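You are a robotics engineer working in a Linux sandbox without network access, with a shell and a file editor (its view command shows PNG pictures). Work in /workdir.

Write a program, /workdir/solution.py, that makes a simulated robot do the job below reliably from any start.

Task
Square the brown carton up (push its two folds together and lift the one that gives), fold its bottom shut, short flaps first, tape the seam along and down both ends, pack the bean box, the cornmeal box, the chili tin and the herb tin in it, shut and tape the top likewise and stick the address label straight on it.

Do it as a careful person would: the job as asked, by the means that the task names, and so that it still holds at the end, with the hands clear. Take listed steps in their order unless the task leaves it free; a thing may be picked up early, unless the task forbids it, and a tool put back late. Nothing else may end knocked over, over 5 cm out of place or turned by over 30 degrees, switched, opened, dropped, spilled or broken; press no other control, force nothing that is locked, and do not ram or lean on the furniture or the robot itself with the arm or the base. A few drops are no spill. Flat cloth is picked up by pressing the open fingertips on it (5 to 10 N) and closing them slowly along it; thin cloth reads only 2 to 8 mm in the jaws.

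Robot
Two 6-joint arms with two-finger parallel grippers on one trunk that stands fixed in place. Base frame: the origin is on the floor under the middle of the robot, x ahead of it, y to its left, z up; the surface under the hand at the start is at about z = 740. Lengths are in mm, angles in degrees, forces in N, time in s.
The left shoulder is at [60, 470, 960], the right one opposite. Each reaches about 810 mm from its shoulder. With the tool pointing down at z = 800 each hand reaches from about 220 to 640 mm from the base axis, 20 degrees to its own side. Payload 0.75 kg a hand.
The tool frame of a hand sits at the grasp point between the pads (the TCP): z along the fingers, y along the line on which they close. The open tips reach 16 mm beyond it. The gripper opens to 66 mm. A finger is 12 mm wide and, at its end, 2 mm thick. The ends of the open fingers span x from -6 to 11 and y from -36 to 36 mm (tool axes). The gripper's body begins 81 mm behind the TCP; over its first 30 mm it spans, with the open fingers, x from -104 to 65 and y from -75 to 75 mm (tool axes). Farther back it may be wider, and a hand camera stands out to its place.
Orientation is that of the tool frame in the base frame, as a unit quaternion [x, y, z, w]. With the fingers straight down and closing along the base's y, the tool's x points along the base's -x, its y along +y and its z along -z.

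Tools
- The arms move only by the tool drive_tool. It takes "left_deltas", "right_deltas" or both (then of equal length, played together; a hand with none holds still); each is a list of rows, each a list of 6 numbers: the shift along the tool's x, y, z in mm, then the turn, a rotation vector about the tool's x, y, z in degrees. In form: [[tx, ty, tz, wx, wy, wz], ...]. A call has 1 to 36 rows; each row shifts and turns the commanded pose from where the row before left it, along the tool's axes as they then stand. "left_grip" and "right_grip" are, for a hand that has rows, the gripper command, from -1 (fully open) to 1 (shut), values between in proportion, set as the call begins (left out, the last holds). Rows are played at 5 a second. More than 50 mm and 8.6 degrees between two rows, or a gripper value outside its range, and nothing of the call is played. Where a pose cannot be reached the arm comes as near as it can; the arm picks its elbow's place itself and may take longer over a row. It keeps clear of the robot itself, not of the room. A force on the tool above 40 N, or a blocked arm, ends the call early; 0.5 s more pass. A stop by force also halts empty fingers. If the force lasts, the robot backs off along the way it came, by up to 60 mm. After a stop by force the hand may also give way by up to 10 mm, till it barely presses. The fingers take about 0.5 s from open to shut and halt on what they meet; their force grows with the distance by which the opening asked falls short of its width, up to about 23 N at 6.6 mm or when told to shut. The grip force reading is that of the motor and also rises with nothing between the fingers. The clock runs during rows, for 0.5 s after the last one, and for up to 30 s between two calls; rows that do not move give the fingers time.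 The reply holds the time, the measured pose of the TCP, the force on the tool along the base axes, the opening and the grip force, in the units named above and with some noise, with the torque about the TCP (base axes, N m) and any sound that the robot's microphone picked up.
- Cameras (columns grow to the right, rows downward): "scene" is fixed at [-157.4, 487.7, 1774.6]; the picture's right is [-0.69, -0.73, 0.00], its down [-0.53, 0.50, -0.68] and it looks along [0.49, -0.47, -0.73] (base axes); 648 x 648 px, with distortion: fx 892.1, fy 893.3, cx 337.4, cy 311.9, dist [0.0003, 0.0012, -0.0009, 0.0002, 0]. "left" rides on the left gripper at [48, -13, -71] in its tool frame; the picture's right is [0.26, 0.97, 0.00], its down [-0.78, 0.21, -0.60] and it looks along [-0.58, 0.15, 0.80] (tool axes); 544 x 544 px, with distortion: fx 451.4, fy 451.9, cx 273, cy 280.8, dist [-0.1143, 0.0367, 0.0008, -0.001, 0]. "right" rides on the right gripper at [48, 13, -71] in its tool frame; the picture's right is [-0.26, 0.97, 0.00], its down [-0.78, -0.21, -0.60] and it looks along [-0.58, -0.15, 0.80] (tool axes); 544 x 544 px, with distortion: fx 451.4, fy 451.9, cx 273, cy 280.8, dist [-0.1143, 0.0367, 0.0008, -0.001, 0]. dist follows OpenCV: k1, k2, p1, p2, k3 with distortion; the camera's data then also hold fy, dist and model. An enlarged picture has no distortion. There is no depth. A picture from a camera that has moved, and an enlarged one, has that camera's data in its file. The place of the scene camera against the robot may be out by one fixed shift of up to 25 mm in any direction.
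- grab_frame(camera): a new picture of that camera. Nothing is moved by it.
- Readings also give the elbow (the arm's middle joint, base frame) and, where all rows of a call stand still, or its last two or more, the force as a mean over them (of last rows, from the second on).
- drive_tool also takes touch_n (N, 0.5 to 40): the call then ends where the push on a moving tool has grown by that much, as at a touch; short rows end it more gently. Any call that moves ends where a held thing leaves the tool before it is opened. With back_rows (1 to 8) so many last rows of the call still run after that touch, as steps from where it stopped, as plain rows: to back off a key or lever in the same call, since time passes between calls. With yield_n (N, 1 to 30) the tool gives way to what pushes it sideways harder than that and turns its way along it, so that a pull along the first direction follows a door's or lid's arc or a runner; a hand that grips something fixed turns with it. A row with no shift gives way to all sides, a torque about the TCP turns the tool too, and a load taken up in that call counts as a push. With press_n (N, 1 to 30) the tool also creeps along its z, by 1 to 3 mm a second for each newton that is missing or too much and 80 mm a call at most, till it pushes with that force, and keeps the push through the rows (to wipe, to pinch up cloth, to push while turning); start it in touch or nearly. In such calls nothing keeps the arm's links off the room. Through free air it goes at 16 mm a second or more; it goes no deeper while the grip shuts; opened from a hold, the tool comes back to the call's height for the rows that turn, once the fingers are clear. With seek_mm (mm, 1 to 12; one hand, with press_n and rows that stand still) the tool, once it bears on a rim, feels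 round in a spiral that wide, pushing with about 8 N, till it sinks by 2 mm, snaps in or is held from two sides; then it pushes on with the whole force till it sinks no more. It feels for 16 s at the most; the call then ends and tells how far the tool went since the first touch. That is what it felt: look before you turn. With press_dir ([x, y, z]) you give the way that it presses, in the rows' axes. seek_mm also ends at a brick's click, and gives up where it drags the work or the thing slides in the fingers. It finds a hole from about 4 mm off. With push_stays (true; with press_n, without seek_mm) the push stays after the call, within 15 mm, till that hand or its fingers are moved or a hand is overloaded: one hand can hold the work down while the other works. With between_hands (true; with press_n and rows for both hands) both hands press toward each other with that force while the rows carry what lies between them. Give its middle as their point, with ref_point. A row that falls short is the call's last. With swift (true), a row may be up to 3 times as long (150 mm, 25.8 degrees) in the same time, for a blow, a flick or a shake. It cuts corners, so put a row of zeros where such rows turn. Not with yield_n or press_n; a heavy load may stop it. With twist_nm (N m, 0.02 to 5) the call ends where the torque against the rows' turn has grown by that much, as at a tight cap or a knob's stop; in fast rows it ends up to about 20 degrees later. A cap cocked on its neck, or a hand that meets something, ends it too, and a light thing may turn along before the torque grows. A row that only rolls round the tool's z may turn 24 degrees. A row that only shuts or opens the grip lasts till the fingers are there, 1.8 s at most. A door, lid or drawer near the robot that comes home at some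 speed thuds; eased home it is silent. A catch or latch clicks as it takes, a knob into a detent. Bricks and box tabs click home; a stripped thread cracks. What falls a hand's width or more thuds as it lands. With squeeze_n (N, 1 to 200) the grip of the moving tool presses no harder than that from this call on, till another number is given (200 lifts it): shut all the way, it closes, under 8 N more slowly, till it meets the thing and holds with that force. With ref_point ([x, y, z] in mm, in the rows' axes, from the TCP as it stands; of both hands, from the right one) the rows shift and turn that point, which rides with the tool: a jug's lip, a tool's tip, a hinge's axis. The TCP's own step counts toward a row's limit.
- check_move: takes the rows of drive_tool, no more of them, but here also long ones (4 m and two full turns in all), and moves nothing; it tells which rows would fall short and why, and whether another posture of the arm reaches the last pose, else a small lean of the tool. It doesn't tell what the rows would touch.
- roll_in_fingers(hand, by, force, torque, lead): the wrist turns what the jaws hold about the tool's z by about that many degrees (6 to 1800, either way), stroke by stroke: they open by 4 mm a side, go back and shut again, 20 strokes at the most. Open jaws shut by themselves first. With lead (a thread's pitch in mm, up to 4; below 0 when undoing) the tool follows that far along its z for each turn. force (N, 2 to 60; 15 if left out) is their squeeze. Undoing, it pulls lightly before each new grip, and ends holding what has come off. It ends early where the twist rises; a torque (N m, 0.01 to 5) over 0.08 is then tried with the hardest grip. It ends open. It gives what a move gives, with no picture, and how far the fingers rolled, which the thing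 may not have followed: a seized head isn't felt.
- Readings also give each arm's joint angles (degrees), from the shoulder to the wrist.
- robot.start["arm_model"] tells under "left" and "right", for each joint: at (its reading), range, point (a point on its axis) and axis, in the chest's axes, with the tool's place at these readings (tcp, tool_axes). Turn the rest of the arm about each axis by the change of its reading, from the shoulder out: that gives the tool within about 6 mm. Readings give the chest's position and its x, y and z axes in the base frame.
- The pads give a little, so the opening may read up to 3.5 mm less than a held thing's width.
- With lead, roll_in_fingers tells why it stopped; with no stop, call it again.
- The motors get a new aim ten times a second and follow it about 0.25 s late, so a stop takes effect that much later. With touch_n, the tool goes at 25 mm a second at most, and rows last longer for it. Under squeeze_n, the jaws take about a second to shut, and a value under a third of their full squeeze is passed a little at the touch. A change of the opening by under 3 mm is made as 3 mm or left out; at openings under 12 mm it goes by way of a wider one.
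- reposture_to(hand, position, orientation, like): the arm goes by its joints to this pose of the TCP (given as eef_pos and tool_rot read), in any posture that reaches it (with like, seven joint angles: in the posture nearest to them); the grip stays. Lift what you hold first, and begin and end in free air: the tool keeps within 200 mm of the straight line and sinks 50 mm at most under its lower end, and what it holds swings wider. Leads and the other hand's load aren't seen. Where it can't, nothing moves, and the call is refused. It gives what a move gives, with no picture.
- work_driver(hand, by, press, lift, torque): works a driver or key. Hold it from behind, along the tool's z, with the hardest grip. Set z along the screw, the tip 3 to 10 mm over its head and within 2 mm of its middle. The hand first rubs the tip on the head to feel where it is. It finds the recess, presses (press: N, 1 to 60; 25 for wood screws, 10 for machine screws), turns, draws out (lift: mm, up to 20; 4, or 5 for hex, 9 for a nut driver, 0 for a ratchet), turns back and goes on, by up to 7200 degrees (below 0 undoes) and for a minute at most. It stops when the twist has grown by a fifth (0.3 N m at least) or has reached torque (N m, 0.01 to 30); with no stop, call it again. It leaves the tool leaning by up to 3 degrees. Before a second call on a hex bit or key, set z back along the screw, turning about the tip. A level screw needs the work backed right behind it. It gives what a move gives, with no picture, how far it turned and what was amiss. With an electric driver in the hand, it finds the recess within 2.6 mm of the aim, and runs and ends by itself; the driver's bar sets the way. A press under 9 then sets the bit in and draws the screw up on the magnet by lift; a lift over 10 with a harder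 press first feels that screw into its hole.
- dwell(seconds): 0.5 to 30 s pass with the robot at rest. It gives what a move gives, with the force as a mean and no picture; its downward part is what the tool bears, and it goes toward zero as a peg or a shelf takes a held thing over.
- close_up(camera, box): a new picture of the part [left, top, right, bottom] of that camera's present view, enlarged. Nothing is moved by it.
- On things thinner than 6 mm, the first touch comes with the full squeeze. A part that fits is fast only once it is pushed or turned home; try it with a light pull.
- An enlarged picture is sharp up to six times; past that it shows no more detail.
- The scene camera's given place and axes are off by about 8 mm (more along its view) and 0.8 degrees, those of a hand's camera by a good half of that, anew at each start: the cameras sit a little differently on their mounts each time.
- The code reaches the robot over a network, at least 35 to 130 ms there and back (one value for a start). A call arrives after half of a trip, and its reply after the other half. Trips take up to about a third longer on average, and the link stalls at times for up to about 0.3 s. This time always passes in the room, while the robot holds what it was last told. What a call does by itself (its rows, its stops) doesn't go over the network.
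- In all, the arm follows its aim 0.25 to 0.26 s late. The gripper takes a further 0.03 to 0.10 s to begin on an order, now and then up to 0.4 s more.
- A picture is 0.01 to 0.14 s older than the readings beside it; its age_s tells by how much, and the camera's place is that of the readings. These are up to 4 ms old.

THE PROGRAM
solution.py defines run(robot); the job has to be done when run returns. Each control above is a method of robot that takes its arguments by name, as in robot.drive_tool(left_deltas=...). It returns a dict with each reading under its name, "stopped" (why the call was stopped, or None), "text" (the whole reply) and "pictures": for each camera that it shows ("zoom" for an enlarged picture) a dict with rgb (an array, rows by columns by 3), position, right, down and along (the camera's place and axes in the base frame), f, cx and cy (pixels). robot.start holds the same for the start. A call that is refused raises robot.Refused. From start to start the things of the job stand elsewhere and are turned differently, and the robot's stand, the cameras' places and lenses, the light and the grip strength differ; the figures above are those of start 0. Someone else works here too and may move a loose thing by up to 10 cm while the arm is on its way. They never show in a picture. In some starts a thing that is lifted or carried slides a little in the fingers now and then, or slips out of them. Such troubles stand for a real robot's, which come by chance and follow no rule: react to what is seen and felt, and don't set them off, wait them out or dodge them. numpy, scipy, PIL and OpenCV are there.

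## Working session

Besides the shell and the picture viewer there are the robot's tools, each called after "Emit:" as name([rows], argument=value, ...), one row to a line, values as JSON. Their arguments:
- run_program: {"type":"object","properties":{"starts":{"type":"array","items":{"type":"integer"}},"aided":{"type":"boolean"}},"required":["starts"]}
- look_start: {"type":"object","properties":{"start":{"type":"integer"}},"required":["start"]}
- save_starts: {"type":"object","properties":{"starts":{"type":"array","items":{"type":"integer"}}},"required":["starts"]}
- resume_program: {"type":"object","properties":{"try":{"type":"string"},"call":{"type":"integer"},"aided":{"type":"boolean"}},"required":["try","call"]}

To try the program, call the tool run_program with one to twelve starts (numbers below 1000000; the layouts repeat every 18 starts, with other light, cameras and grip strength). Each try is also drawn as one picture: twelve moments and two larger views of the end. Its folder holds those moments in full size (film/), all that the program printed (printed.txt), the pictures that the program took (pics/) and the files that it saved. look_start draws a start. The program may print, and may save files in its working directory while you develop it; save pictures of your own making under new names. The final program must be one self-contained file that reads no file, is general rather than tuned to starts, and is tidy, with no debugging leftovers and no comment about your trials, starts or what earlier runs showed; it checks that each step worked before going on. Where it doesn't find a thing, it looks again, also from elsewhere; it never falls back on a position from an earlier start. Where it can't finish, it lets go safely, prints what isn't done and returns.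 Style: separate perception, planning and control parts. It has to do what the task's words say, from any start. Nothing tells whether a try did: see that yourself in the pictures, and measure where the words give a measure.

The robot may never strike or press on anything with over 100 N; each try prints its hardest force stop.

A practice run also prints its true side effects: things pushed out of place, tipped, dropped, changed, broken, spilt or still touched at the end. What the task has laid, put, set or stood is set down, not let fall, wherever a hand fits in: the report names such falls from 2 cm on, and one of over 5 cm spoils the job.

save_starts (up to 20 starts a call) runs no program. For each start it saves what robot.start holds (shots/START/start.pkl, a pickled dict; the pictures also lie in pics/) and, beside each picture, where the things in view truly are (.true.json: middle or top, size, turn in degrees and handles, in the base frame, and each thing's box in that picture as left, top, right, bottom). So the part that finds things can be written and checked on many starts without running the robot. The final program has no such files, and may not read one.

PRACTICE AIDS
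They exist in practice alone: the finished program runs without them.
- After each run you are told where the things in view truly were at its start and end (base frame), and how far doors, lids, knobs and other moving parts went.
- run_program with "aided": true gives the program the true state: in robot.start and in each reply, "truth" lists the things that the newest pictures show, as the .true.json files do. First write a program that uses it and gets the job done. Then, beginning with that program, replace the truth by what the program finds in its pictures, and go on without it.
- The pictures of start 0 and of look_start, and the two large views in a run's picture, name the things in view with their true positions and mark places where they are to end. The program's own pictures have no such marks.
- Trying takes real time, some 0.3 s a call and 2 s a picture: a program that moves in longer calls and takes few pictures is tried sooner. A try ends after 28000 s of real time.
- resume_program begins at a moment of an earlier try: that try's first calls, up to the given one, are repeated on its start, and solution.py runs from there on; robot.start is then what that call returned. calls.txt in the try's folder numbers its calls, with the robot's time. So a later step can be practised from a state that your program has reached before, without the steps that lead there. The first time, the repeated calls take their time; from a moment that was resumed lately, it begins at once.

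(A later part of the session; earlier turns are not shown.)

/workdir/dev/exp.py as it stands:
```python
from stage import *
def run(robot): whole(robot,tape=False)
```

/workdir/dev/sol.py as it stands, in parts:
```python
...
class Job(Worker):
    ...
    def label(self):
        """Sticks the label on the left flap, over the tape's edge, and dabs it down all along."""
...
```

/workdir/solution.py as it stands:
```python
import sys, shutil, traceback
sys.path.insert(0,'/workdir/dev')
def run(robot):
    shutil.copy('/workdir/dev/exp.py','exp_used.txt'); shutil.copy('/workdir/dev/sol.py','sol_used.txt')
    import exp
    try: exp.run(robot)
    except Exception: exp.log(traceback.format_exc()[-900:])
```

View /workdir/pics/a.jpg

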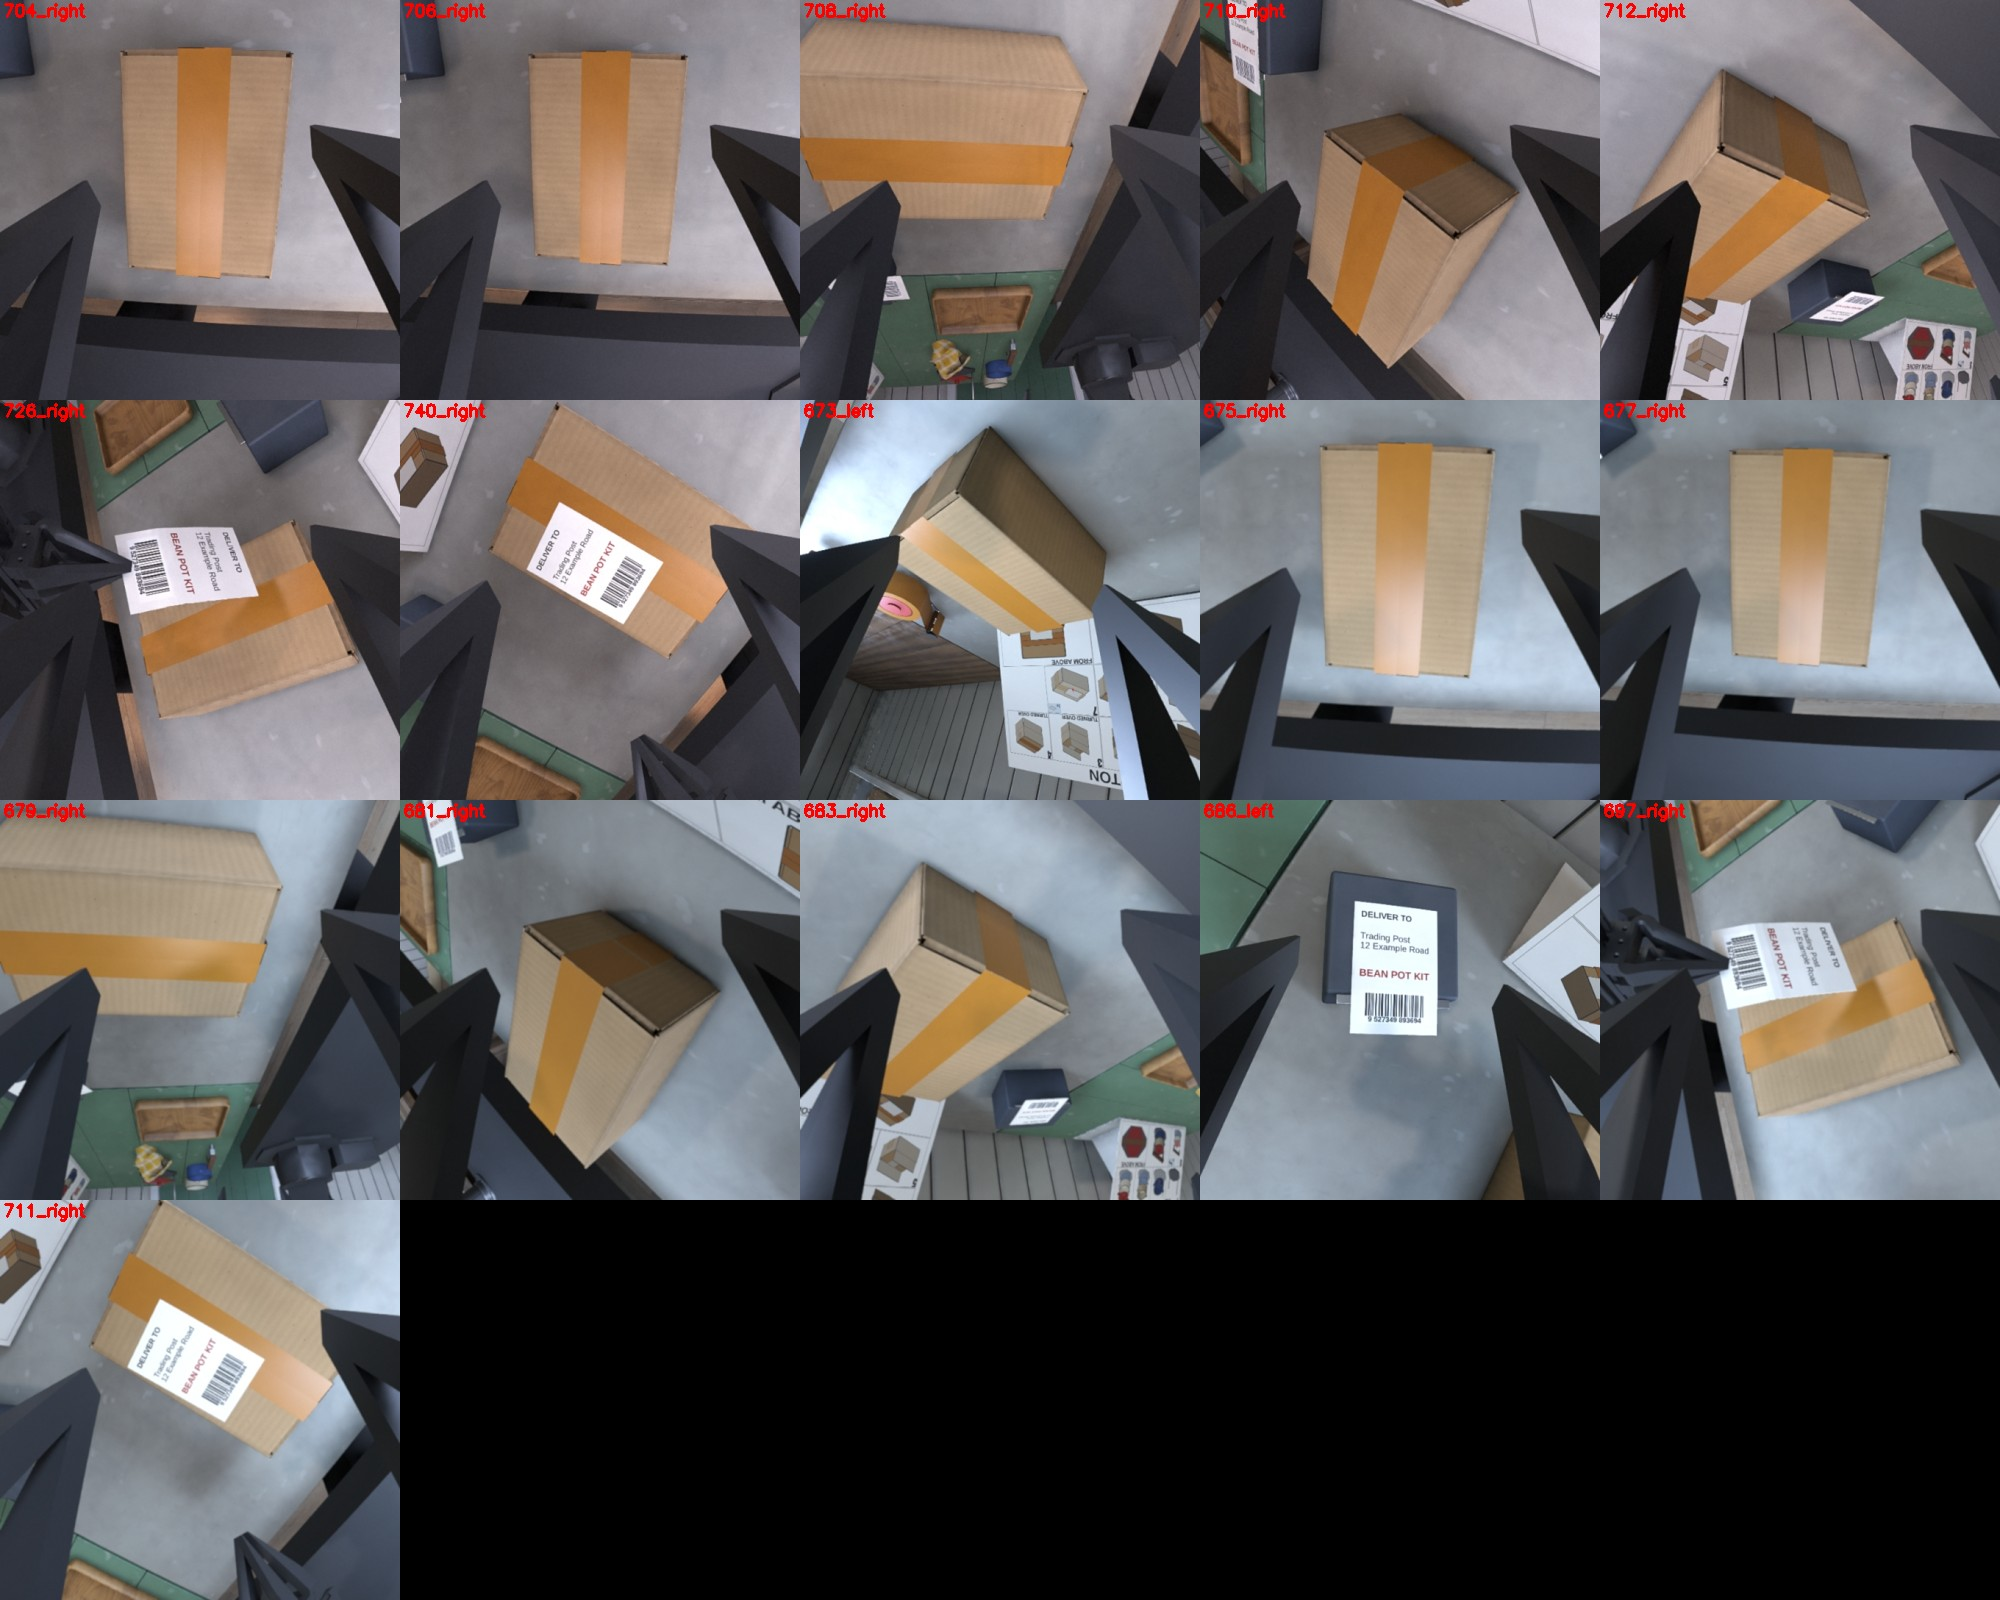

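```bash
cd /workdir
rm -rf /tmp/parts_114; cp -r parts /tmp/parts_114; cat solution.py | head -3
```

```text
import sys, shutil, traceback
sys.path.insert(0,'/workdir/dev')
def run(robot):
```

Emit:
run_program(starts=[74,75,76,77,78,79,80,81,82,83], aided=true)

```text
start 74: the simulator could not run this start; take another

start 75: the simulator could not run this start; take another

start 76: the simulator could not run this start; take another

start 77: the program ran to its end; ended at 2144 s after 1120 calls; force stops 0; side effects: none; picture: runs/114_start77/film.png
truly, at the start (base frame, mm): brown carton middle [422.0, -258.0, 742.0], turned -90.0 degrees; bean box middle [341.0, -88.0, 760.0], turned 34.0 degrees; brown carton inside top [377.0, -258.0, 818.0], turned -90.0 degrees; cornmeal box middle [589.0, -109.0, 760.0], turned -98.0 degrees; chili tin middle [325.0, 66.0, 760.0], turned -14.0 degrees; herb tin middle [412.0, 49.0, 760.0], turned -84.0 degrees; address label middle [552.0, 43.0, 815.0], turned -90.0 degrees; brown carton back wall middle [422.0, -407.0, 751.0], turned to 178.0 degrees (shut 90.0, open 0.0); brown carton back bottom flap middle [333.0, -407.0, 751.0], turned to 0.0 degrees (shut 90.0, open 0.0); brown carton front bottom flap middle [333.0, -258.0, 742.0], turned to 0.0 degrees (shut 90.0, open 0.0); brown carton left wall middle [422.0, -222.0, 748.0], turned to 2.0 degrees (shut 90.0, open 0.0); brown carton left bottom flap middle [337.0, -222.0, 748.0], turned to 0.0 degrees (shut 90.0, open 0.0); brown carton right bottom flap middle [337.0, -443.0, 744.0], turned to -0.0 degrees (shut 90.0, open 0.0); brown carton back top flap middle [511.0, -407.0, 751.0], turned to 0.0 degrees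 (shut 90.0, open 0.0); brown carton front top flap middle [511.0, -258.0, 742.0], turned to 0.0 degrees (shut 90.0, open 0.0); brown carton left top flap middle [507.0, -222.0, 748.0], turned to 0.0 degrees (shut 90.0, open 0.0)
truly, at the end (base frame, mm): brown carton middle [390.0, -99.0, 866.0], turned 177.0 degrees; bean box middle [561.0, 202.0, 760.0], turned 59.0 degrees; brown carton inside top [386.0, -175.0, 911.0], turned 177.0 degrees; chili tin middle [293.0, 110.0, 760.0], turned -13.0 degrees; herb tin middle [452.0, 89.0, 760.0], turned -174.0 degrees; address label middle [552.0, 43.0, 815.0], turned -90.0 degrees; red tape gun middle [438.0, -653.0, 769.0], turned 6.0 degrees; brown carton back wall middle [376.0, -252.0, 866.0], turned to 92.5 degrees (shut 90.0, open 0.0); brown carton back bottom flap middle [378.0, -214.0, 917.0], turned to 90.0 degrees (shut 90.0, open 0.0); wooden tray middle [397.0, 290.0, 752.0], turned -90.0 degrees; brown carton right bottom flap middle [309.0, -173.0, 913.0], turned to 89.7 degrees (shut 90.0, open 0.0); brown carton left wall middle [494.0, -181.0, 866.0], turned to 87.5 degrees (shut 90.0, open 0.0); brown carton front bottom flap middle [388.0, -137.0, 917.0], turned to 90.0 degrees (shut 90.0, open 0.0); brown carton right wall middle [271.0, -170.0, 866.0], turned to 87.5 degrees (shut 90.0, open 0.0); brown carton right top flap middle [271.0, -169.0, 781.0], turned to 0.0 degrees (shut 90.0, open 0.0)
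truly, parts that move: brown carton back wall turns from 90 (shut) to 0 (open) degrees: 178 at the start, 45 to 178 on the way, 92.5 at the end; brown carton back bottom flap turns from 90 (shut) to 0 (open) degrees: 0 at the start, -1.5 to 90.4 on the way, 90 at the end; brown carton front bottom flap turns from 90 (shut) to 0 (open) degrees: 0 at the start, 0 to 90.4 on the way, 90 at the end; brown carton left wall turns from 90 (shut) to 0 (open) degrees: 2 at the start, 2 to 135 on the way, 87.5 at the end; brown carton left bottom flap turns from 90 (shut) to 0 (open) degrees: 0 at the start, 0 to 140.8 on the way, 89.7 at the end; brown carton right bottom flap turns from 90 (shut) to 0 (open) degrees: -0 at the start, -2.8 to 140.4 on the way, 89.7 at the end; brown carton back top flap turns from 90 (shut) to 0 (open) degrees: 0 at the start, -0.3 to 19.5 on the way, 8.6 at the end; brown carton front top flap turns from 90 (shut) to 0 (open) degrees: 0 at the start, -17.5 to 2 on the way, -6.1 at the end

start 78: the program ran to its end; ended at 1686 s after 812 calls; force stops 0; side effects: parcel label is still touched; picture: runs/114_start78/film.png
truly, at the start (base frame, mm): brown carton middle [348.0, -165.0, 742.0], turned -91.0 degrees; bean box middle [293.0, 29.0, 760.0], turned 0.0 degrees; brown carton inside top [304.0, -164.0, 818.0], turned -91.0 degrees; cornmeal box middle [432.0, 4.0, 760.0], turned 0.0 degrees; chili tin middle [451.0, 149.0, 760.0], turned 173.0 degrees; herb tin middle [284.0, 175.0, 760.0], turned 56.0 degrees; address label middle [556.0, 135.0, 815.0], turned -112.0 degrees; brown carton left bottom flap middle [264.0, -128.0, 748.0], turned to 0.0 degrees (shut 90.0, open 0.0); brown carton left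 wall middle [349.0, -130.0, 748.0], turned to 2.0 degrees (shut 90.0, open 0.0); brown carton front bottom flap middle [260.0, -163.0, 742.0], turned to 0.0 degrees (shut 90.0, open 0.0); brown carton left top flap middle [434.0, -132.0, 748.0], turned to 0.0 degrees (shut 90.0, open 0.0); brown carton front top flap middle [437.0, -167.0, 742.0], turned to 0.0 degrees (shut 90.0, open 0.0); brown carton back bottom flap middle [256.0, -313.0, 751.0], turned to 0.0 degrees (shut 90.0, open 0.0); wooden tray middle [347.0, 390.0, 752.0], turned -90.0 degrees; brown carton back wall middle [345.0, -315.0, 751.0], turned to 178.0 degrees (shut 90.0, open 0.0); label feeder middle [580.0, 125.0, 777.0], turned -112.0 degrees
truly, at the end (base frame, mm): brown carton middle [415.0, -85.0, 792.0], turned -3.0 degrees; address label middle [373.0, 532.0, 955.0], turned 11.0 degrees; red tape gun middle [387.0, -540.0, 769.0], turned 2.0 degrees; wooden tray middle [347.0, 390.0, 752.0], turned -90.0 degrees; brown carton back wall middle [408.0, -239.0, 792.0], turned to 90.2 degrees (shut 90.0, open 0.0); brown carton back top flap middle [410.0, -200.0, 843.0], turned to 90.4 degrees (shut 90.0, open 0.0); brown carton left top flap middle [338.0, -158.0, 839.0], turned to 90.6 degrees (shut 90.0, open 0.0); brown carton right top flap middle [485.0, -165.0, 839.0], turned to 90.6 degrees (shut 90.0, open 0.0); brown carton back bottom flap middle [410.0, -200.0, 742.0], turned to 90.0 degrees (shut 90.0, open 0.0); brown carton left wall middle [300.0, -157.0, 792.0], turned to 89.8 degrees (shut 90.0, open 0.0); brown carton front top flap middle [413.0, -123.0, 843.0], turned to 90.4 degrees (shut 90.0, open 0.0); lunch tin middle [270.0, 870.0, 760.0], turned -90.0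 degrees; brown carton right wall middle [523.0, -167.0, 792.0], turned to 89.8 degrees (shut 90.0, open 0.0)
truly, parts that move: brown carton left bottom flap turns from 90 (shut) to 0 (open) degrees: 0 at the start, 0 to 140.6 on the way, 89.7 at the end; brown carton left wall turns from 90 (shut) to 0 (open) degrees: 2 at the start, 2 to 135 on the way, 89.8 at the end; brown carton front bottom flap turns from 90 (shut) to 0 (open) degrees: 0 at the start, 0 to 90.4 on the way, 90 at the end; brown carton left top flap turns from 90 (shut) to 0 (open) degrees: 0 at the start, 0 to 132 on the way, 90.6 at the end; brown carton front top flap turns from 90 (shut) to 0 (open) degrees: 0 at the start, -57.7 to 90.4 on the way, 90.4 at the end; brown carton back bottom flap turns from 90 (shut) to 0 (open) degrees: 0 at the start, -0.6 to 90.4 on the way, 90 at the end; brown carton back wall turns from 90 (shut) to 0 (open) degrees: 178 at the start, 45 to 178 on the way, 90.2 at the end; brown carton right wall turns from 90 (shut) to 0 (open) degrees: 2 at the start, 2 to 135 on the way, 89.8 at the end

start 79: the simulator could not run this start; take another

start 80: the program ran to its end; ended at 1499 s after 733 calls; force stops 0; side effects: none; picture: runs/114_start80/film.png
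truly, at the start (base frame, mm): brown carton middle [358.0, -148.0, 742.0], turned -72.0 degrees; bean box middle [332.0, 81.0, 760.0], turned 31.0 degrees; brown carton inside top [315.0, -162.0, 818.0], turned -72.0 degrees; cornmeal box middle [551.0, 53.0, 760.0], turned -38.0 degrees; chili tin middle [286.0, 200.0, 760.0], turned -13.0 degrees; herb tin middle [469.0, 187.0, 760.0], turned -32.0 degrees; address label middle [573.0, 202.0, 815.0], turned -89.0 degrees; brown carton left wall middle [347.0, -115.0, 748.0], turned to 2.0 degrees (shut 90.0, open 0.0); brown carton left bottom flap middle [266.0, -141.0, 748.0], turned to 0.0 degrees (shut 90.0, open 0.0); brown carton front bottom flap middle [273.0, -176.0, 742.0], turned to 0.0 degrees (shut 90.0, open 0.0); brown carton left top flap middle [428.0, -89.0, 748.0], turned to 0.0 degrees (shut 90.0, open 0.0); brown carton front top flap middle [442.0, -121.0, 742.0], turned to 0.0 degrees (shut 90.0, open 0.0); brown carton back wall middle [403.0, -291.0, 751.0], turned to 178.0 degrees (shut 90.0, open 0.0); brown carton back bottom flap middle [319.0, -318.0, 751.0], turned to 0.0 degrees (shut 90.0, open 0.0); brown carton back top flap middle [488.0, -264.0, 751.0], turned to 0.0 degrees (shut 90.0, open 0.0); brown carton right wall middle [414.0, -325.0, 744.0], turned to 2.0 degrees (shut 90.0, open 0.0)
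truly, at the end (base frame, mm): brown carton middle [410.0, -77.0, 792.0], turned -5.0 degrees; address label middle [419.0, -122.0, 845.0], turned -94.0 degrees; wooden tray middle [397.0, 440.0, 752.0], turned -90.0 degrees; red tape gun middle [492.0, -497.0, 769.0], turned -24.0 degrees; brown carton back wall middle [397.0, -230.0, 792.0], turned to 90.6 degrees (shut 90.0, open 0.0); brown carton back top flap middle [401.0, -192.0, 843.0], turned to 90.3 degrees (shut 90.0, open 0.0); brown carton left top flap middle [330.0, -147.0, 839.0], turned to 90.0 degrees (shut 90.0, open 0.0); brown carton back bottom flap middle [401.0, -192.0, 742.0], turned to 90.0 degrees (shut 90.0, open 0.0)
truly, parts that move: brown carton left wall turns from 90 (shut) to 0 (open) degrees: 2 at the start, 2 to 135 on the way, 89.4 at the end; brown carton left bottom flap turns from 90 (shut) to 0 (open) degrees: 0 at the start, 0 to 140.7 on the way, 89.7 at the end; brown carton front bottom flap turns from 90 (shut) to 0 (open) degrees: 0 at the start, 0 to 90.4 on the way, 90 at the end; brown carton left top flap turns from 90 (shut) to 0 (open) degrees: 0 at the start, 0 to 131.9 on the way, 90 at the end; brown carton front top flap turns from 90 (shut) to 0 (open) degrees: 0 at the start, -54.2 to 90.4 on the way, 90.3 at the end; brown carton back wall turns from 90 (shut) to 0 (open) degrees: 178 at the start, 45 to 178 on the way, 90.6 at the end; brown carton back bottom flap turns from 90 (shut) to 0 (open) degrees: 0 at the start, -1.2 to 90.4 on the way, 90 at the end; brown carton back top flap turns from 90 (shut) to 0 (open) degrees: 0 at the start, -64.1 to 90.4 on the way, 90.3 at the end

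start 81: the program ran to its end; ended at 1590 s after 780 calls; force stops 0; side effects: none; picture: runs/114_start81/film.png
truly, at the start (base frame, mm): brown carton middle [389.0, -235.0, 742.0], turned -118.0 degrees; bean box middle [282.0, -37.0, 760.0], turned -14.0 degrees; brown carton inside top [350.0, -214.0, 818.0], turned -118.0 degrees; cornmeal box middle [427.0, -15.0, 760.0], turned 56.0 degrees; chili tin middle [262.0, 57.0, 760.0], turned 108.0 degrees; herb tin middle [442.0, 104.0, 760.0], turned -178.0 degrees; address label middle [570.0, 36.0, 815.0], turned -102.0 degrees; brown carton left bottom flap middle [331.0, -164.0, 748.0], turned to 0.0 degrees (shut 90.0, open 0.0); brown carton front bottom flap middle [311.0, -193.0, 742.0], turned to 0.0 degrees (shut 90.0, open 0.0); brown carton left wall middle [406.0, -204.0, 748.0], turned to 2.0 degrees (shut 90.0, open 0.0); brown carton back bottom flap middle [240.0, -325.0, 751.0], turned to 0.0 degrees (shut 90.0, open 0.0); brown carton back wall middle [318.0, -367.0, 751.0], turned to 178.0 degrees (shut 90.0, open 0.0); wooden tray middle [347.0, 340.0, 752.0], turned -90.0 degrees; brown carton left top flap middle [481.0, -244.0, 748.0], turned to 0.0 degrees (shut 90.0, open 0.0); brown carton front top flap middle [468.0, -277.0, 742.0], turned to 0.0 degrees (shut 90.0, open 0.0); brown carton back top flap middle [397.0, -409.0, 751.0], turned to 0.0 degrees (shut 90.0, open 0.0)
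truly, at the end (base frame, mm): brown carton middle [405.0, -73.0, 792.0], turned -3.0 degrees; address label middle [413.0, -120.0, 845.0], turned -92.0 degrees; red tape gun middle [414.0, -576.0, 769.0], turned -7.0 degrees; wooden tray middle [347.0, 340.0, 752.0], turned -90.0 degrees; brown carton back wall middle [398.0, -227.0, 792.0], turned to 90.2 degrees (shut 90.0, open 0.0); brown carton back top flap middle [400.0, -189.0, 843.0], turned to 90.3 degrees (shut 90.0, open 0.0); leaflet middle [700.0, -344.0, 873.0], turned -95.0 degrees; brown carton left top flap middle [328.0, -146.0, 839.0], turned to 90.4 degrees (shut 90.0, open 0.0); brown carton right top flap middle [475.0, -153.0, 839.0], turned to 90.4 degrees (shut 90.0, open 0.0); brown carton back bottom flap middle [400.0, -189.0, 742.0], turned to 90.0 degrees (shut 90.0, open 0.0); carrier stand middle [417.0, 875.0, 791.0], turned 0.0 degrees
truly, parts that move: brown carton left bottom flap turns from 90 (shut) to 0 (open) degrees: 0 at the start, 0 to 139.2 on the way, 89.7 at the end; brown carton front bottom flap turns from 90 (shut) to 0 (open) degrees: 0 at the start, 0 to 90.4 on the way, 90 at the end; brown carton left wall turns from 90 (shut) to 0 (open) degrees: 2 at the start, 2 to 135 on the way, 89.8 at the end; brown carton back bottom flap turns from 90 (shut) to 0 (open) degrees: 0 at the start, -1.6 to 90.4 on the way, 90 at the end; brown carton back wall turns from 90 (shut) to 0 (open) degrees: 178 at the start, 45 to 178 on the way, 90.2 at the end; brown carton left top flap turns from 90 (shut) to 0 (open) degrees: 0 at the start, 0 to 131.9 on the way, 90.4 at the end; brown carton front top flap turns from 90 (shut) to 0 (open) degrees: 0 at the start, -54.5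 to 90.5 on the way, 90.4 at the end; brown carton back top flap turns from 90 (shut) to 0 (open) degrees: 0 at the start, -63.9 to 90.4 on the way, 90.3 at the end

start 82: the simulator could not run this start; take another

start 83: the program ran to its end; ended at 1403 s after 688 calls; force stops 0; side effects: none; picture: runs/114_start83/film.png
truly, at the start (base frame, mm): brown carton middle [372.0, -107.0, 742.0], turned -90.0 degrees; bean box middle [430.0, 91.0, 760.0], turned -176.0 degrees; brown carton inside top [327.0, -107.0, 818.0], turned -90.0 degrees; cornmeal box middle [554.0, 62.0, 760.0], turned -156.0 degrees; chili tin middle [297.0, 93.0, 760.0], turned 0.0 degrees; herb tin middle [383.0, 175.0, 760.0], turned -113.0 degrees; address label middle [502.0, 193.0, 815.0], turned -90.0 degrees; brown carton left bottom flap middle [287.0, -72.0, 748.0], turned to 0.0 degrees (shut 90.0, open 0.0); brown carton front bottom flap middle [283.0, -107.0, 742.0], turned to 0.0 degrees (shut 90.0, open 0.0); brown carton left wall middle [372.0, -72.0, 748.0], turned to 2.0 degrees (shut 90.0, open 0.0); brown carton back bottom flap middle [283.0, -257.0, 751.0], turned to 0.0 degrees (shut 90.0, open 0.0); brown carton back wall middle [372.0, -257.0, 751.0], turned to 178.0 degrees (shut 90.0, open 0.0); brown carton left top flap middle [457.0, -72.0, 748.0], turned to 0.0 degrees (shut 90.0, open 0.0); brown carton front top flap middle [461.0, -107.0, 742.0], turned to 0.0 degrees (shut 90.0, open 0.0); brown carton back top flap middle [461.0, -257.0, 751.0], turned to 0.0 degrees (shut 90.0, open 0.0); label feeder middle [528.0, 193.0, 777.0], turned -90.0 degrees
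truly, at the end (base frame, mm): brown carton middle [415.0, -77.0, 792.0], turned -4.0 degrees; address label middle [421.0, -116.0, 845.0], turned -89.0 degrees; red tape gun middle [399.0, -502.0, 769.0], turned 2.0 degrees; wooden tray middle [347.0, 440.0, 752.0], turned -90.0 degrees; brown carton back wall middle [405.0, -231.0, 792.0], turned to 90.4 degrees (shut 90.0, open 0.0); brown carton back top flap middle [408.0, -192.0, 843.0], turned to 90.3 degrees (shut 90.0, open 0.0); brown carton left top flap middle [337.0, -148.0, 839.0], turned to 90.4 degrees (shut 90.0, open 0.0); label feeder middle [528.0, 192.0, 777.0], turned -90.0 degrees; brown carton left wall middle [299.0, -146.0, 792.0], turned to 89.6 degrees (shut 90.0, open 0.0); brown carton front top flap middle [412.0, -115.0, 843.0], turned to 90.4 degrees (shut 90.0, open 0.0)
truly, parts that move: brown carton left bottom flap turns from 90 (shut) to 0 (open) degrees: 0 at the start, 0 to 140.9 on the way, 89.7 at the end; brown carton front bottom flap turns from 90 (shut) to 0 (open) degrees: 0 at the start, 0 to 90.4 on the way, 90 at the end; brown carton left wall turns from 90 (shut) to 0 (open) degrees: 2 at the start, 2 to 135 on the way, 89.6 at the end; brown carton back bottom flap turns from 90 (shut) to 0 (open) degrees: 0 at the start, -1.2 to 90.4 on the way, 90 at the end; brown carton back wall turns from 90 (shut) to 0 (open) degrees: 178 at the start, 45 to 178 on the way, 90.4 at the end; brown carton left top flap turns from 90 (shut) to 0 (open) degrees: 0 at the start, 0 to 131.9 on the way, 90.4 at the end; brown carton front top flap turns from 90 (shut) to 0 (open) degrees: 0 at the start, -55 to 90.5 on the way, 90.4 at the end; brown carton back top flap turns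 from 90 (shut) to 0 (open) degrees: 0 at the start, -63.5 to 90.5 on the way, 90.3 at the end
```

```bash
cd /workdir; cat sum; W=170 N=7 ./sum 114
```

```text
#!/bin/bash
# sum RUN [pattern]: short summary of each start of a run
for d in /workdir/runs/$1_start*; do echo "--- ${d##*_start}: $(grep '^== CK' $d/log.txt | tail -1)"; grep -E "TROUBLE|RETRY|STOP|OOR|ALL DONE|Error|real time${2:+|$2}" $d/log.txt | cut -c1-${W:-200} | tail -${N:-12}; done
--- 74: 
--- 75: 
--- 76: 
--- 77: == CK 257 before 06tape t=576.2
  RETRY 842 a pose is out of the left arm's reach ['tape:2244', 'tape_top:2166', 'hold_down:2045', 'travel:1558']
  RETRY 885 a pose is out of the left arm's reach ['tape:2244', 'tape_top:2166', 'hold_down:2045', 'travel:1558']
  RETRY 928 a pose is out of the left arm's reach ['tape:2244', 'tape_top:2166', 'hold_down:2045', 'travel:1558']
  RETRY 970 a pose is out of the left arm's reach ['tape:2244', 'tape_top:2166', 'hold_down:2045', 'travel:1558']
  RETRY 1115 the tape did not take ['tape:2250']
TROUBLE tape the tape did not take ['attempt:54', 'tape:2250']
real time 2991 cpu 167
--- 78: == CK 743 before 14label t=1544.6
  RETRY 788 a pose is out of the left arm's reach ['label:2403', 'peel_label:2374', 'move:1461', 'between:1363', 'waypoint:1353']
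  RETRY 793 a pose is out of the left arm's reach ['label:2403', 'peel_label:2374', 'move:1461', 'between:1363', 'waypoint:1353']
  RETRY 798 a pose is out of the left arm's reach ['label:2403', 'peel_label:2374', 'move:1461', 'between:1363', 'waypoint:1353']
  RETRY 803 a pose is out of the left arm's reach ['label:2403', 'peel_label:2374', 'move:1461', 'between:1363', 'waypoint:1353']
  RETRY 808 a pose is out of the left arm's reach ['label:2403', 'peel_label:2374', 'move:1461', 'between:1363', 'waypoint:1353']
TROUBLE label a pose is out of the left arm's reach ['attempt:54', 'label:2403', 'peel_label:2374', 'move:1461', 'between:1363', 'waypoint:1353']
real time 2486 cpu 113
--- 79: 
--- 80: == CK 730 before 16finish t=1491.3
ALL DONE 1498.9
real time 2253 cpu 102
--- 81: == CK 777 before 16finish t=1581.8
ALL DONE 1589.4
real time 2315 cpu 113
--- 82: 
--- 83: == CK 685 before 16finish t=1394.8
ALL DONE 1402.6
real time 2138 cpu 99grep: /workdir/runs/114_start74/log.txt: No such file or directory
grep: /workdir/runs/114_start74/log.txt: No such file or directory
grep: /workdir/runs/114_start75/log.txt: No such file or directory
grep: /workdir/runs/114_start75/log.txt: No such file or directory
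grep: /workdir/runs/114_start76/log.txt: No such file or directory
grep: /workdir/runs/114_start76/log.txt: No such file or directory
grep: /workdir/runs/114_start79/log.txt: No such file or directory
grep: /workdir/runs/114_start79/log.txt: No such file or directory
grep: /workdir/runs/114_start82/log.txt: No such file or directory
grep: /workdir/runs/114_start82/log.txt: No such file or directory
```

```bash
cd /workdir; sed -n '/before 14label/,$p' runs/114_start78/log.txt | cut -c1-190 | head -30; echo; sed -n '/before 06tape/,$p' runs/114_start77/log.txt | grep -v '^   fit' | cut -c1-210 | head -50; W=170 N=8 ./sum 114 2>/dev/null | sed -n '/--- 80/,$p' | grep -c RETRY
```

```text
== CK 743 before 14label t=1544.6
   find bright [558.4 133.6 740. ] -22.1 score 0.44
  RETRY 753 a pose is out of the left arm's reach ['label:2403', 'peel_label:2373', 'move:1461', 'between:1363', 'waypoint:1353']
   carton [415.0, -85.0, 792.0] -3.0 90 in [411.0, -162.0, 748.0] kb=90 kt=90 kw=90 fb=90 ft=90 lb=90 lt=91 lw=90 rb=90 rt=91 rw=90
   est [ 412.2 -162.5  842.8] yaw -2.9 corner 90.9 [90.  86.1 87.  92.3]
   fit [ 411.9 -162.5   -2.6   90.4   90.    86.    49.8   86.2] +- [ 0.5  0.4  0.4  0.5 12.   3.6  2.9  2.6] 0.82
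  RETRY 758 a pose is out of the left arm's reach ['label:2403', 'peel_label:2374', 'move:1461', 'between:1363', 'waypoint:1353']
   carton [415.0, -85.0, 792.0] -3.0 90 in [411.0, -162.0, 748.0] kb=90 kt=90 kw=90 fb=90 ft=90 lb=90 lt=91 lw=90 rb=90 rt=91 rw=90
   est [ 411.9 -162.5  842.8] yaw -2.6 corner 90.4 [90.  86.  49.8 86.2]
   fit [ 412.2 -162.6   -2.7   90.2   90.    86.    48.9   86.1] +- [ 0.5  0.3  0.3  0.4 12.   2.9  2.7  3. ] 0.82
  RETRY 763 a pose is out of the left arm's reach ['label:2403', 'peel_label:2374', 'move:1461', 'between:1363', 'waypoint:1353']
   carton [415.0, -85.0, 792.0] -3.0 90 in [411.0, -162.0, 748.0] kb=90 kt=90 kw=90 fb=90 ft=90 lb=90 lt=91 lw=90 rb=90 rt=91 rw=90
   est [ 412.2 -162.6  842.8] yaw -2.7 corner 90.2 [90.  86.  48.9 86.1]
   fit [ 412.  -162.8   -2.7   90.3   90.    86.    49.8   86. ] +- [ 0.5  0.4  0.3  0.5 12.   3.   2.6  2.9] 0.81
  RETRY 768 a pose is out of the left arm's reach ['label:2403', 'peel_label:2374', 'move:1461', 'between:1363', 'waypoint:1353']
   carton [415.0, -85.0, 792.0] -3.0 90 in [411.0, -162.0, 748.0] kb=90 kt=90 kw=90 fb=90 ft=90 lb=90 lt=91 lw=90 rb=90 rt=91 rw=90
   est [ 412.  -162.8  842.8] yaw -2.7 corner 90.3 [90.  86.  49.8 86. ]
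   fit [ 412.1 -162.8   -2.6   90.    90.    86.7   49.2   85.2] +- [ 0.5  0.4  0.3  0.5 12.   3.1  2.4  4.1] 0.8
  RETRY 773 a pose is out of the left arm's reach ['label:2403', 'peel_label:2374', 'move:1461', 'between:1363', 'waypoint:1353']
   carton [415.0, -85.0, 792.0] -3.0 90 in [411.0, -162.0, 748.0] kb=90 kt=90 kw=90 fb=90 ft=90 lb=90 lt=91 lw=90 rb=90 rt=91 rw=90
   est [ 412.1 -162.8  842.8] yaw -2.6 corner 90.0 [90.  86.7 49.2 85.2]
   fit [ 412.1 -163.    -2.6   90.    89.9   91.1   49.3   85.3] +- [ 0.5  0.4  0.3  0.5 12.   4.9  2.8  2.4] 0.79
  RETRY 778 a pose is out of the left arm's reach ['label:2403', 'peel_label:2374', 'move:1461', 'between:1363', 'waypoint:1353']
   carton [415.0, -85.0, 792.0] -3.0 90 in [411.0, -162.0, 748.0] kb=90 kt=90 kw=90 fb=90 ft=90 lb=90 lt=91 lw=90 rb=90 rt=91 rw=90
   est [ 412.1 -163.   842.8] yaw -2.6 corner 90.0 [89.9 91.1 49.3 85.3]
   fit [ 412.4 -163.    -2.5   89.9   89.7   90.8   48.3   84.8] +- [ 0.5  0.4  0.4  0.5 12.   4.9  2.6  2.4] 0.75
  RETRY 783 a pose is out of the left arm's reach ['label:2403', 'peel_label:2374', 'move:1461', 'between:1363', 'waypoint:1353']
   carton [415.0, -85.0, 792.0] -3.0 90 in [411.0, -162.0, 748.0] kb=90 kt=90 kw=90 fb=90 ft=90 lb=90 lt=91 lw=90 rb=90 rt=91 rw=90
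   est [ 412.4 -163.   842.8] yaw -2.5 corner 89.9 [89.7 90.8 48.3 84.8]
   fit [ 411.9 -162.7   -2.6   90.1   89.5   90.7   49.5   85.2] +- [ 0.5  0.4  0.4  0.5 12.   4.9  2.6  2.3] 0.78

== CK 257 before 06tape t=576.2
   find red [ 586.4 -680.8  740. ] 5.7 score 1.25
  at -40 slant 34 rock -15 tcp [-185   30   -8] roller [122   6 -46] tilt -2 yaw -0 e [-1  4 -9] Mz -0.73 F [ 6  0 -7] 25.0 [ 388 -152]
  at -12 slant 34 rock -15 tcp [-185   30   -8] roller [121   3 -13] tilt -2 yaw 0 e [-2  5 -7] Mz -0.68 F [ 4 -1 -6] 25.0 [ 388 -152]
  roll F  -44(1) -40R -36 -32R -28(4) -24 -20 -16R -12(4) -8 -4 0 4R(7) 8 12
  at 89 slant 31 rock -7 tcp [-187   30   -9] roller [86 25 13] tilt -1 yaw 3 e [-6  9 -2] Mz -0.04 F [-1  1 10] 22.6 [ 387 -167]
  at 53 slant 30 rock -8 tcp [-187   31   -9] roller [54 25 11] tilt 0 yaw 2 e [-2  2 -5] Mz -0.40 F [ 4  1 11] 22.6 [ 386 -176]
  roll T  89(-2) 89 89 83 77(5) 71 65 59 53(5) 47
   find red [ 593.6 -680.8  740. ] 6.4 score 1.44
  at 98 slant 35 rock 0 tcp [-183   31   -7] roller [89 44 12] tilt -5 yaw 1 e [ 0  3 -5] Mz -0.20 F [ 2  1 10] 21.8 snap [ 386 -176]
  at 62 slant 32 rock -0 tcp [-183   31   -6] roller [59 30 11] tilt -1 yaw -0 e [ 5 -3 -5] Mz -0.26 F [ 4  1 10] 21.8 [ 386 -176]
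  roll T  98(4) 98 98 92 86(4) 80 74 68 62(5) 56
   find red [ 592. -676.  740.] 7.6 score 1.44
  at 98 slant 35 rock 1 tcp [-179   30   -6] roller [88 44 12] tilt -4 yaw 1 e [ 0  2 -9] Mz -0.02 F [-3  0  7] 21.8 [ 386 -176]
  at 62 slant 32 rock 0 tcp [-178   31   -6] roller [55 33 11] tilt -1 yaw -0 e [ 4 -3 -7] Mz -0.25 F [ 4  0 10] 21.8 [ 386 -176]
  roll T  98(8) 98 98 92 86(7) 80 74 68 62(7) 56
  RETRY 382 the tape did not take ['tape:2250']
   carton [391.0, -99.0, 863.0] 176.0 90 in [386.0, -176.0, 908.0] kb=90 kt=2 kw=92 fb=90 ft=-18 lb=90 lt=-0 lw=88 rb=90 rt=0 rw=88
   est [ 381.9 -151.1  916.5] yaw -3.8 corner 88.8 [90.  86.3 89.3 87.2]
  contrasts -0 0 -0 0 0 0 1 0 -0 0 -0 71 nan nan 0 -0 0 0 0 0 -0 1 nan nan -1 -0 0 1 1 0 0 1 -0 0 -0 -1 nan 0 1 2 1 -0 1 1 0 1 nan nan 48 45 45 -1 0 0 0 0 0 | bare {'T': 11, 'F': 0, 'N': 3}
   find red [ 587.2 -678.4  740. ] 8.1 score 1.49
  at 98 slant 35 rock 0 tcp [-182   31   -6] roller [92 35 12] tilt -5 yaw 1 e [ 3 -1 -6] Mz -0.22 F [ 4  1 10] 21.8 [ 386 -180]
  at 62 slant 32 rock -0 tcp [-182   31   -5] roller [58 23 10] tilt -1 yaw -0 e [ 5 -5 -6] Mz -0.23 F [ 4  1 10] 21.8 [ 386 -180]
  roll T  98(5) 98 98 92 86(6) 80 74 68 62(6) 56
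   find red [ 590.4 -678.4  740. ] 7.6 score 1.44
  at 98 slant 35 rock 1 tcp [-177   31   -6] roller [89 35 12] tilt -4 yaw 1 e [  2   0 -10] Mz -0.16 F [-2  0  7] 21.8 [ 386 -180]
  at 62 slant 33 rock -0 tcp [-177   30   -6] roller [54 29 12] tilt -2 yaw 0 e [ 3 -3 -8] Mz -0.13 F [4 1 9] 21.8 [ 386 -180]
  roll T  98(10) 98 98 92 86(8) 80 74 68 62(8) 56
   find red [ 584.  -676.8  740. ] 7.4 score 1.44
  at 98 slant 36 rock 1 tcp [-179   31   -6] roller [88 38 12] tilt -5 yaw 1 e [ 1  1 -9] Mz -0.11 F [-2  0  6] 21.8 [ 386 -180]
  at 62 slant 33 rock 0 tcp [-178   30   -5] roller [54 26 11] tilt -2 yaw 0 e [ 3 -3 -7] Mz -0.17 F [4 1 9] 22.1 [ 386 -180]
  roll T  98(9) 98 98 92 86(7) 80 74 68 62(7) 56
  RETRY 514 the tape did not take ['tape:2250']
   carton [391.0, -103.0, 863.0] 176.0 90 in [386.0, -180.0, 908.0] kb=90 kt=20 kw=92 fb=90 ft=-17 lb=90 lt=-0 lw=88 rb=90 rt=0 rw=88
   est [ 381.3 -163.7  916.5] yaw -3.7 corner 87.7 [89.9 89.  50.3 90. ]
  contrasts -0 -0 -0 0 0 1 1 0 0 0 -0 71 nan nan -1 -0 0 -0 0 0 -0 0 nan nan -0 -0 -0 1 1 0 0 0 0 1 -0 0 nan 0 0 1 0 0 1 1 0 0 nan nan 48 46 47 -1 0 -0 -1 -0 0 | bare {'T': 11, 'F': 0, 'N': 3}
   find red [ 584.8 -676.8  740. ] 8.1 score 1.51
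  at 98 slant 36 rock 1 tcp [-180   31   -5] roller [91 36 12] tilt -5 yaw 1 e [ 3  0 -7] Mz -0.09 F [0 0 9] 21.8 [ 385 -186]
  at 62 slant 32 rock 0 tcp [-179   31   -5] roller [54 26 11] tilt -1 yaw -0 e [ 4 -3 -7] Mz -0.20 F [ 4  1 10] 22.1 [ 385 -186]
  roll T  98(7) 98 98 92 86(7) 80 74 68 62(7) 56
   find red [ 587.2 -679.2  740. ] 6.8 score 1.46
  at 98 slant 36 rock 0 tcp [-179   31   -5] roller [92 35 12] tilt -5 yaw 0 e [ 4 -3 -8] Mz -0.14 F [-2 -1  7] 21.8 [ 385 -186]
  at 62 slant 33 rock 1 tcp [-178   31   -5] roller [54 30 12] tilt -3 yaw -0 e [ 6 -4 -6] Mz -0.19 F [4 1 9] 21.8 [ 385 -186]
  roll T  98(8) 98 98 92 86(7) 80 74 68 62(6) 56
   find red [ 585.6 -679.2  740. ] 7.7 score 1.38
  at 98 slant 36 rock -0 tcp [-179   31   -6] roller [93 35 12] tilt -5 yaw 1 e [ 4 -1 -8] Mz -0.20 F [1 0 7] 21.8 [ 385 -186]
  at 62 slant 32 rock 0 tcp [-178   31   -6] roller [53 26 11] tilt -1 yaw -0 e [ 5 -3 -7] Mz -0.10 F [4 1 9] 21.8 [ 385 -186]
  roll T  98(9) 98 98 92 86(8) 80 74 68 62(7) 56
  RETRY 643 the tape did not take ['tape:2250']
   carton [389.0, -109.0, 863.0] 177.0 90 in [385.0, -186.0, 908.0] kb=90 kt=20 kw=92 fb=90 ft=-17 lb=90 lt=-0 lw=88 rb=90 rt=0 rw=88
0
```

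```bash
cd /workdir; cat dev/rep.py; cat dev/tp.py | head -70; grep -n -v '^   fit' runs/114_start77/log.txt | sed -n '/before 04fold/,/before 06tape/p' | cut -c1-170; sed -n '257,310p' runs/114_start77/calls.txt | cut -c1-60 | awk '{printf "%s | ", $0} END {print ""}' | cut -c1-1500
```

```text
"""rep.py run first last: readings of calls"""
import sys,pickle,glob,numpy as np
np.set_printoptions(precision=1,suppress=True,linewidth=200)
def replies(run):
    f=open(sorted(glob.glob(f'/workdir/runs/{run}*/replies.pkl'),key=len)[0],'rb'); out={}
    while True:
        try: n,r=pickle.load(f); out[n]=r
        except EOFError: return out
if __name__=='__main__':
    R=replies(sys.argv[1]); hs=sys.argv[4:] or ['left','right']
    for n in range(int(sys.argv[2]),int(sys.argv[3])+1):
        r=R.get(n)
        if r and 'left_eef_pos' in r: print(n,r['time'],*[f"{h[0]} {np.round(r[h+'_eef_pos']).astype(int)} F{np.round(r[h+'_ft_force']).astype(int)} op {r[h+'_opening']} g {r[h+'_grip_force']}" for h in hs],r.get('heard') or '',(r.get('stopped') or '')[:80])
from stage import *
def held(slant,x=-184,z=-7): return Pose((x,32.6,z),axes(lean(X,slant),x=-X))
def gun_true(P,K):
    t=P.truth['red tape gun']; c=vec(*t['centre']); d=vec(*t['handles'][0])-c
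    return c,d
def gun_fit(P,J):
    from scipy.optimize import least_squares
    H=J.hands; t=P.truth['red tape gun']; T=H.pose('right'); c=T.inv()@vec(*t['centre']); h=T.inv()@vec(*t['handles'][0])
    def G(v): return Pose(v[2:],rot(Z,v[1])@held(v[0]).R.T)
    def res(v): g=G(v); return np.r_[g@vec(-141.5,50.5,0)-c,g@vec(-234.6,32.6,0)-h]
    v=least_squares(res,np.r_[35,0,GUN_HELD.inv().p]).x
    return v,T@G(v),G(v).inv().p
def glog(P,J,tag=''):
    H=J.hands; t=P.truth['red tape gun']; T=H.pose('right'); v,G,tcp=gun_fit(P,J); K=J.scene.carton
    c=vec(*P.truth['brown carton inside']['top']); g=level(c[0],c[1],K.pose.p[2],wrap(P.truth['brown carton']['yaw']-K.pose.yaw,180)+K.pose.yaw).inv()@G
    log(f'  {tag} slant {v[0]:.0f} rock {v[1]:.0f} tcp',tcp.round().astype(int),'roller',g.p.round().astype(int),'tilt %.0f yaw %.0f'%(np.degrees(g.z[2]),np.degrees(g.z[0])),'e',(T.p-H.arms['right'].aim.p).round().astype(int),'Mz %.2f'%(vec(*H.reply['right_moment'])@T.z),'F',H.force('right').round().astype(int),H.opening('right'),*H.sounds.split(),c[:2].astype(int)); H.sounds=''
def wound(K,place,Hd,wind,force):
    G=gun_at(K,*place); T=G@Hd
    return Push(T.turned(G.z,wind),K.pose.R@vec(*force),G.p)

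def watch(P,J,every=False):
    """logs each roll with the places of its rips"""
    H=J.hands
    def see(t,x=0):
        if 'red tape gun' in P.truth: K=J.scene.carton; P.peek(K.pose.p+Z*40+X*x*.7,260); glog(P,J,t)
    _roll=Job.roll
    def roll(s,carton,face,places,force,*a):
        k=0 if face==TOP else 1; out=['R' if H.heard('rip') else '']
        try:
            for n,(p,(r,ah)) in enumerate(zip(places,_roll(s,carton,face,places,force,*a))):
                out.append(f"{p[k]:.0f}{'R' if H.heard('rip') else ''}"+(f"({ah:.0f})" if n%4==0 else '')); H.sounds=H.sounds.replace('rip','')
                if n in(1,8,25) or (every and face==TOP and n%2): see(f'at {p[k]:.0f}',p[0])
                yield r,ah
        finally: log('  roll','FLNRT'[face],*out)
    Job.roll=roll
    _tc=sol.tape_contrast; got=[]
    def tc(v,s): c=_tc(v,s); got.append(c); return c
    sol.tape_contrast=tc
    _st=Job.sight_tape
    def st(s):
        got.clear(); b=_st(s); log('  contrasts',' '.join(f'{100*c:.0f}' for c in got),'| bare',{'FLNRT'[f]:len(v) for f,v in b.items()}); return b
    Job.sight_tape=st
    _sl=sol.slide
    def slide(v,m,a,span,*r):
        o=_sl(v,m,a,span,*r)
        if span<10 and getattr(P,'step',0)>0: log('   find',m[0][0],o[0].p,round(o[0].yaw,1),'score',round(o[1],2))
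        return o
    sol.slide=slide
    _rc=Job.recover
    def attempt(s,step):
        for retry in range(s.RETRIES+1):
            try:
                if retry: s.recover()
                return step()
            except Trouble as e:
                log('  RETRY',P.calls,e,[f'{f.name}:{f.lineno}' for f in traceback.extract_tb(e.__traceback__)[1:]])
                if J.scene.carton is not None or J.lying is not None: report(P,J)
                if retry==s.RETRIES: raise
    Job.attempt=attempt
    _ro=Space.route
    def route(s,goal):
        try: return _ro(s,goal)
        except Trouble: pickle.dump((s,goal),open(f'route_{P.calls}.pkl','wb')); raise
    Space.route=route
    _rr=Worker.reach_round
    def rr(s,h,p):
        o=_rr(s,h,p)
        if o is not p: log('  reach_round shifted',(o.p-p.p)@p.y)
        return o
    Worker.reach_round=rr
33:== CK 211 before 04fold_shorts t=430.5
36:   carton [392.0, -78.0, 866.0] 176.0 90 in [386.0, -154.0, 911.0] kb=-0 kt=0 kw=92 fb=0 ft=1 lb=84 lt=-0 lw=88 rb=83 rt=0 rw=88
37:   est [ 381.1 -154.1  916.5] yaw -4.2 corner 88.9 [87.2 -0.7 85.7  0.1]
38:== CK 231 before 05fold_longs t=498.2
41:   carton [393.0, -76.0, 866.0] 176.0 90 in [388.0, -152.0, 911.0] kb=90 kt=2 kw=93 fb=90 ft=0 lb=90 lt=-0 lw=87 rb=90 rt=0 rw=87
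42:   est [ 381.9 -151.1  916.5] yaw -3.8 corner 88.8 [90.  86.3 89.3 87.2]
43:== CK 257 before 06tape t=576.2
257 576.2 s dwell | 258 579.2 s drive_tool | 259 579.4 s grab_frame | 260 585.4 s drive_tool | 261 586.6 s drive_tool | 262 587.8 s drive_tool | 263 589.8 s drive_tool | 264 593.3 s drive_tool | 265 594.9 s drive_tool | 266 598.2 s drive_tool | 267 603.8 s drive_tool | 268 605.0 s drive_tool | 269 606.8 s drive_tool | 270 608.8 s drive_tool | 271 610.0 s drive_tool | 272 610.3 s close_up | 273 611.6 s drive_tool | 274 612.6 s drive_tool | 275 613.5 s drive_tool | 276 614.5 s drive_tool | 277 615.5 s drive_tool | 278 616.5 s drive_tool | 279 617.4 s drive_tool | 280 617.7 s close_up | 281 618.7 s drive_tool | 282 619.7 s drive_tool | 283 620.7 s drive_tool | 284 621.6 s drive_tool | 285 622.6 s drive_tool | 286 624.3 s drive_tool | 287 627.2 s drive_tool | 288 628.9 s drive_tool | 289 630.3 s drive_tool | 290 632.7 s drive_tool | 291 633.7 s drive_tool | 292 633.9 s close_up | 293 635.0 s drive_tool | 294 636.0 s drive_tool | 295 637.2 s drive_tool | 296 638.3 s drive_tool | 297 639.5 s drive_tool | 298 640.5 s drive_tool | 299 641.5 s drive_tool | 300 642.6 s drive_tool | 301 643.8 s drive_tool | 302 644.1 s close_up | 303 645.1 s drive_tool | 304 647.3 s drive_tool | 305 652.2 s drive_tool | 306 653.6 s drive_tool | 307 654.8 s drive_tool | 308 656.0 s drive_tool | 309 657.2 s drive_tool | 310 660.2 s drive_tool | 
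```

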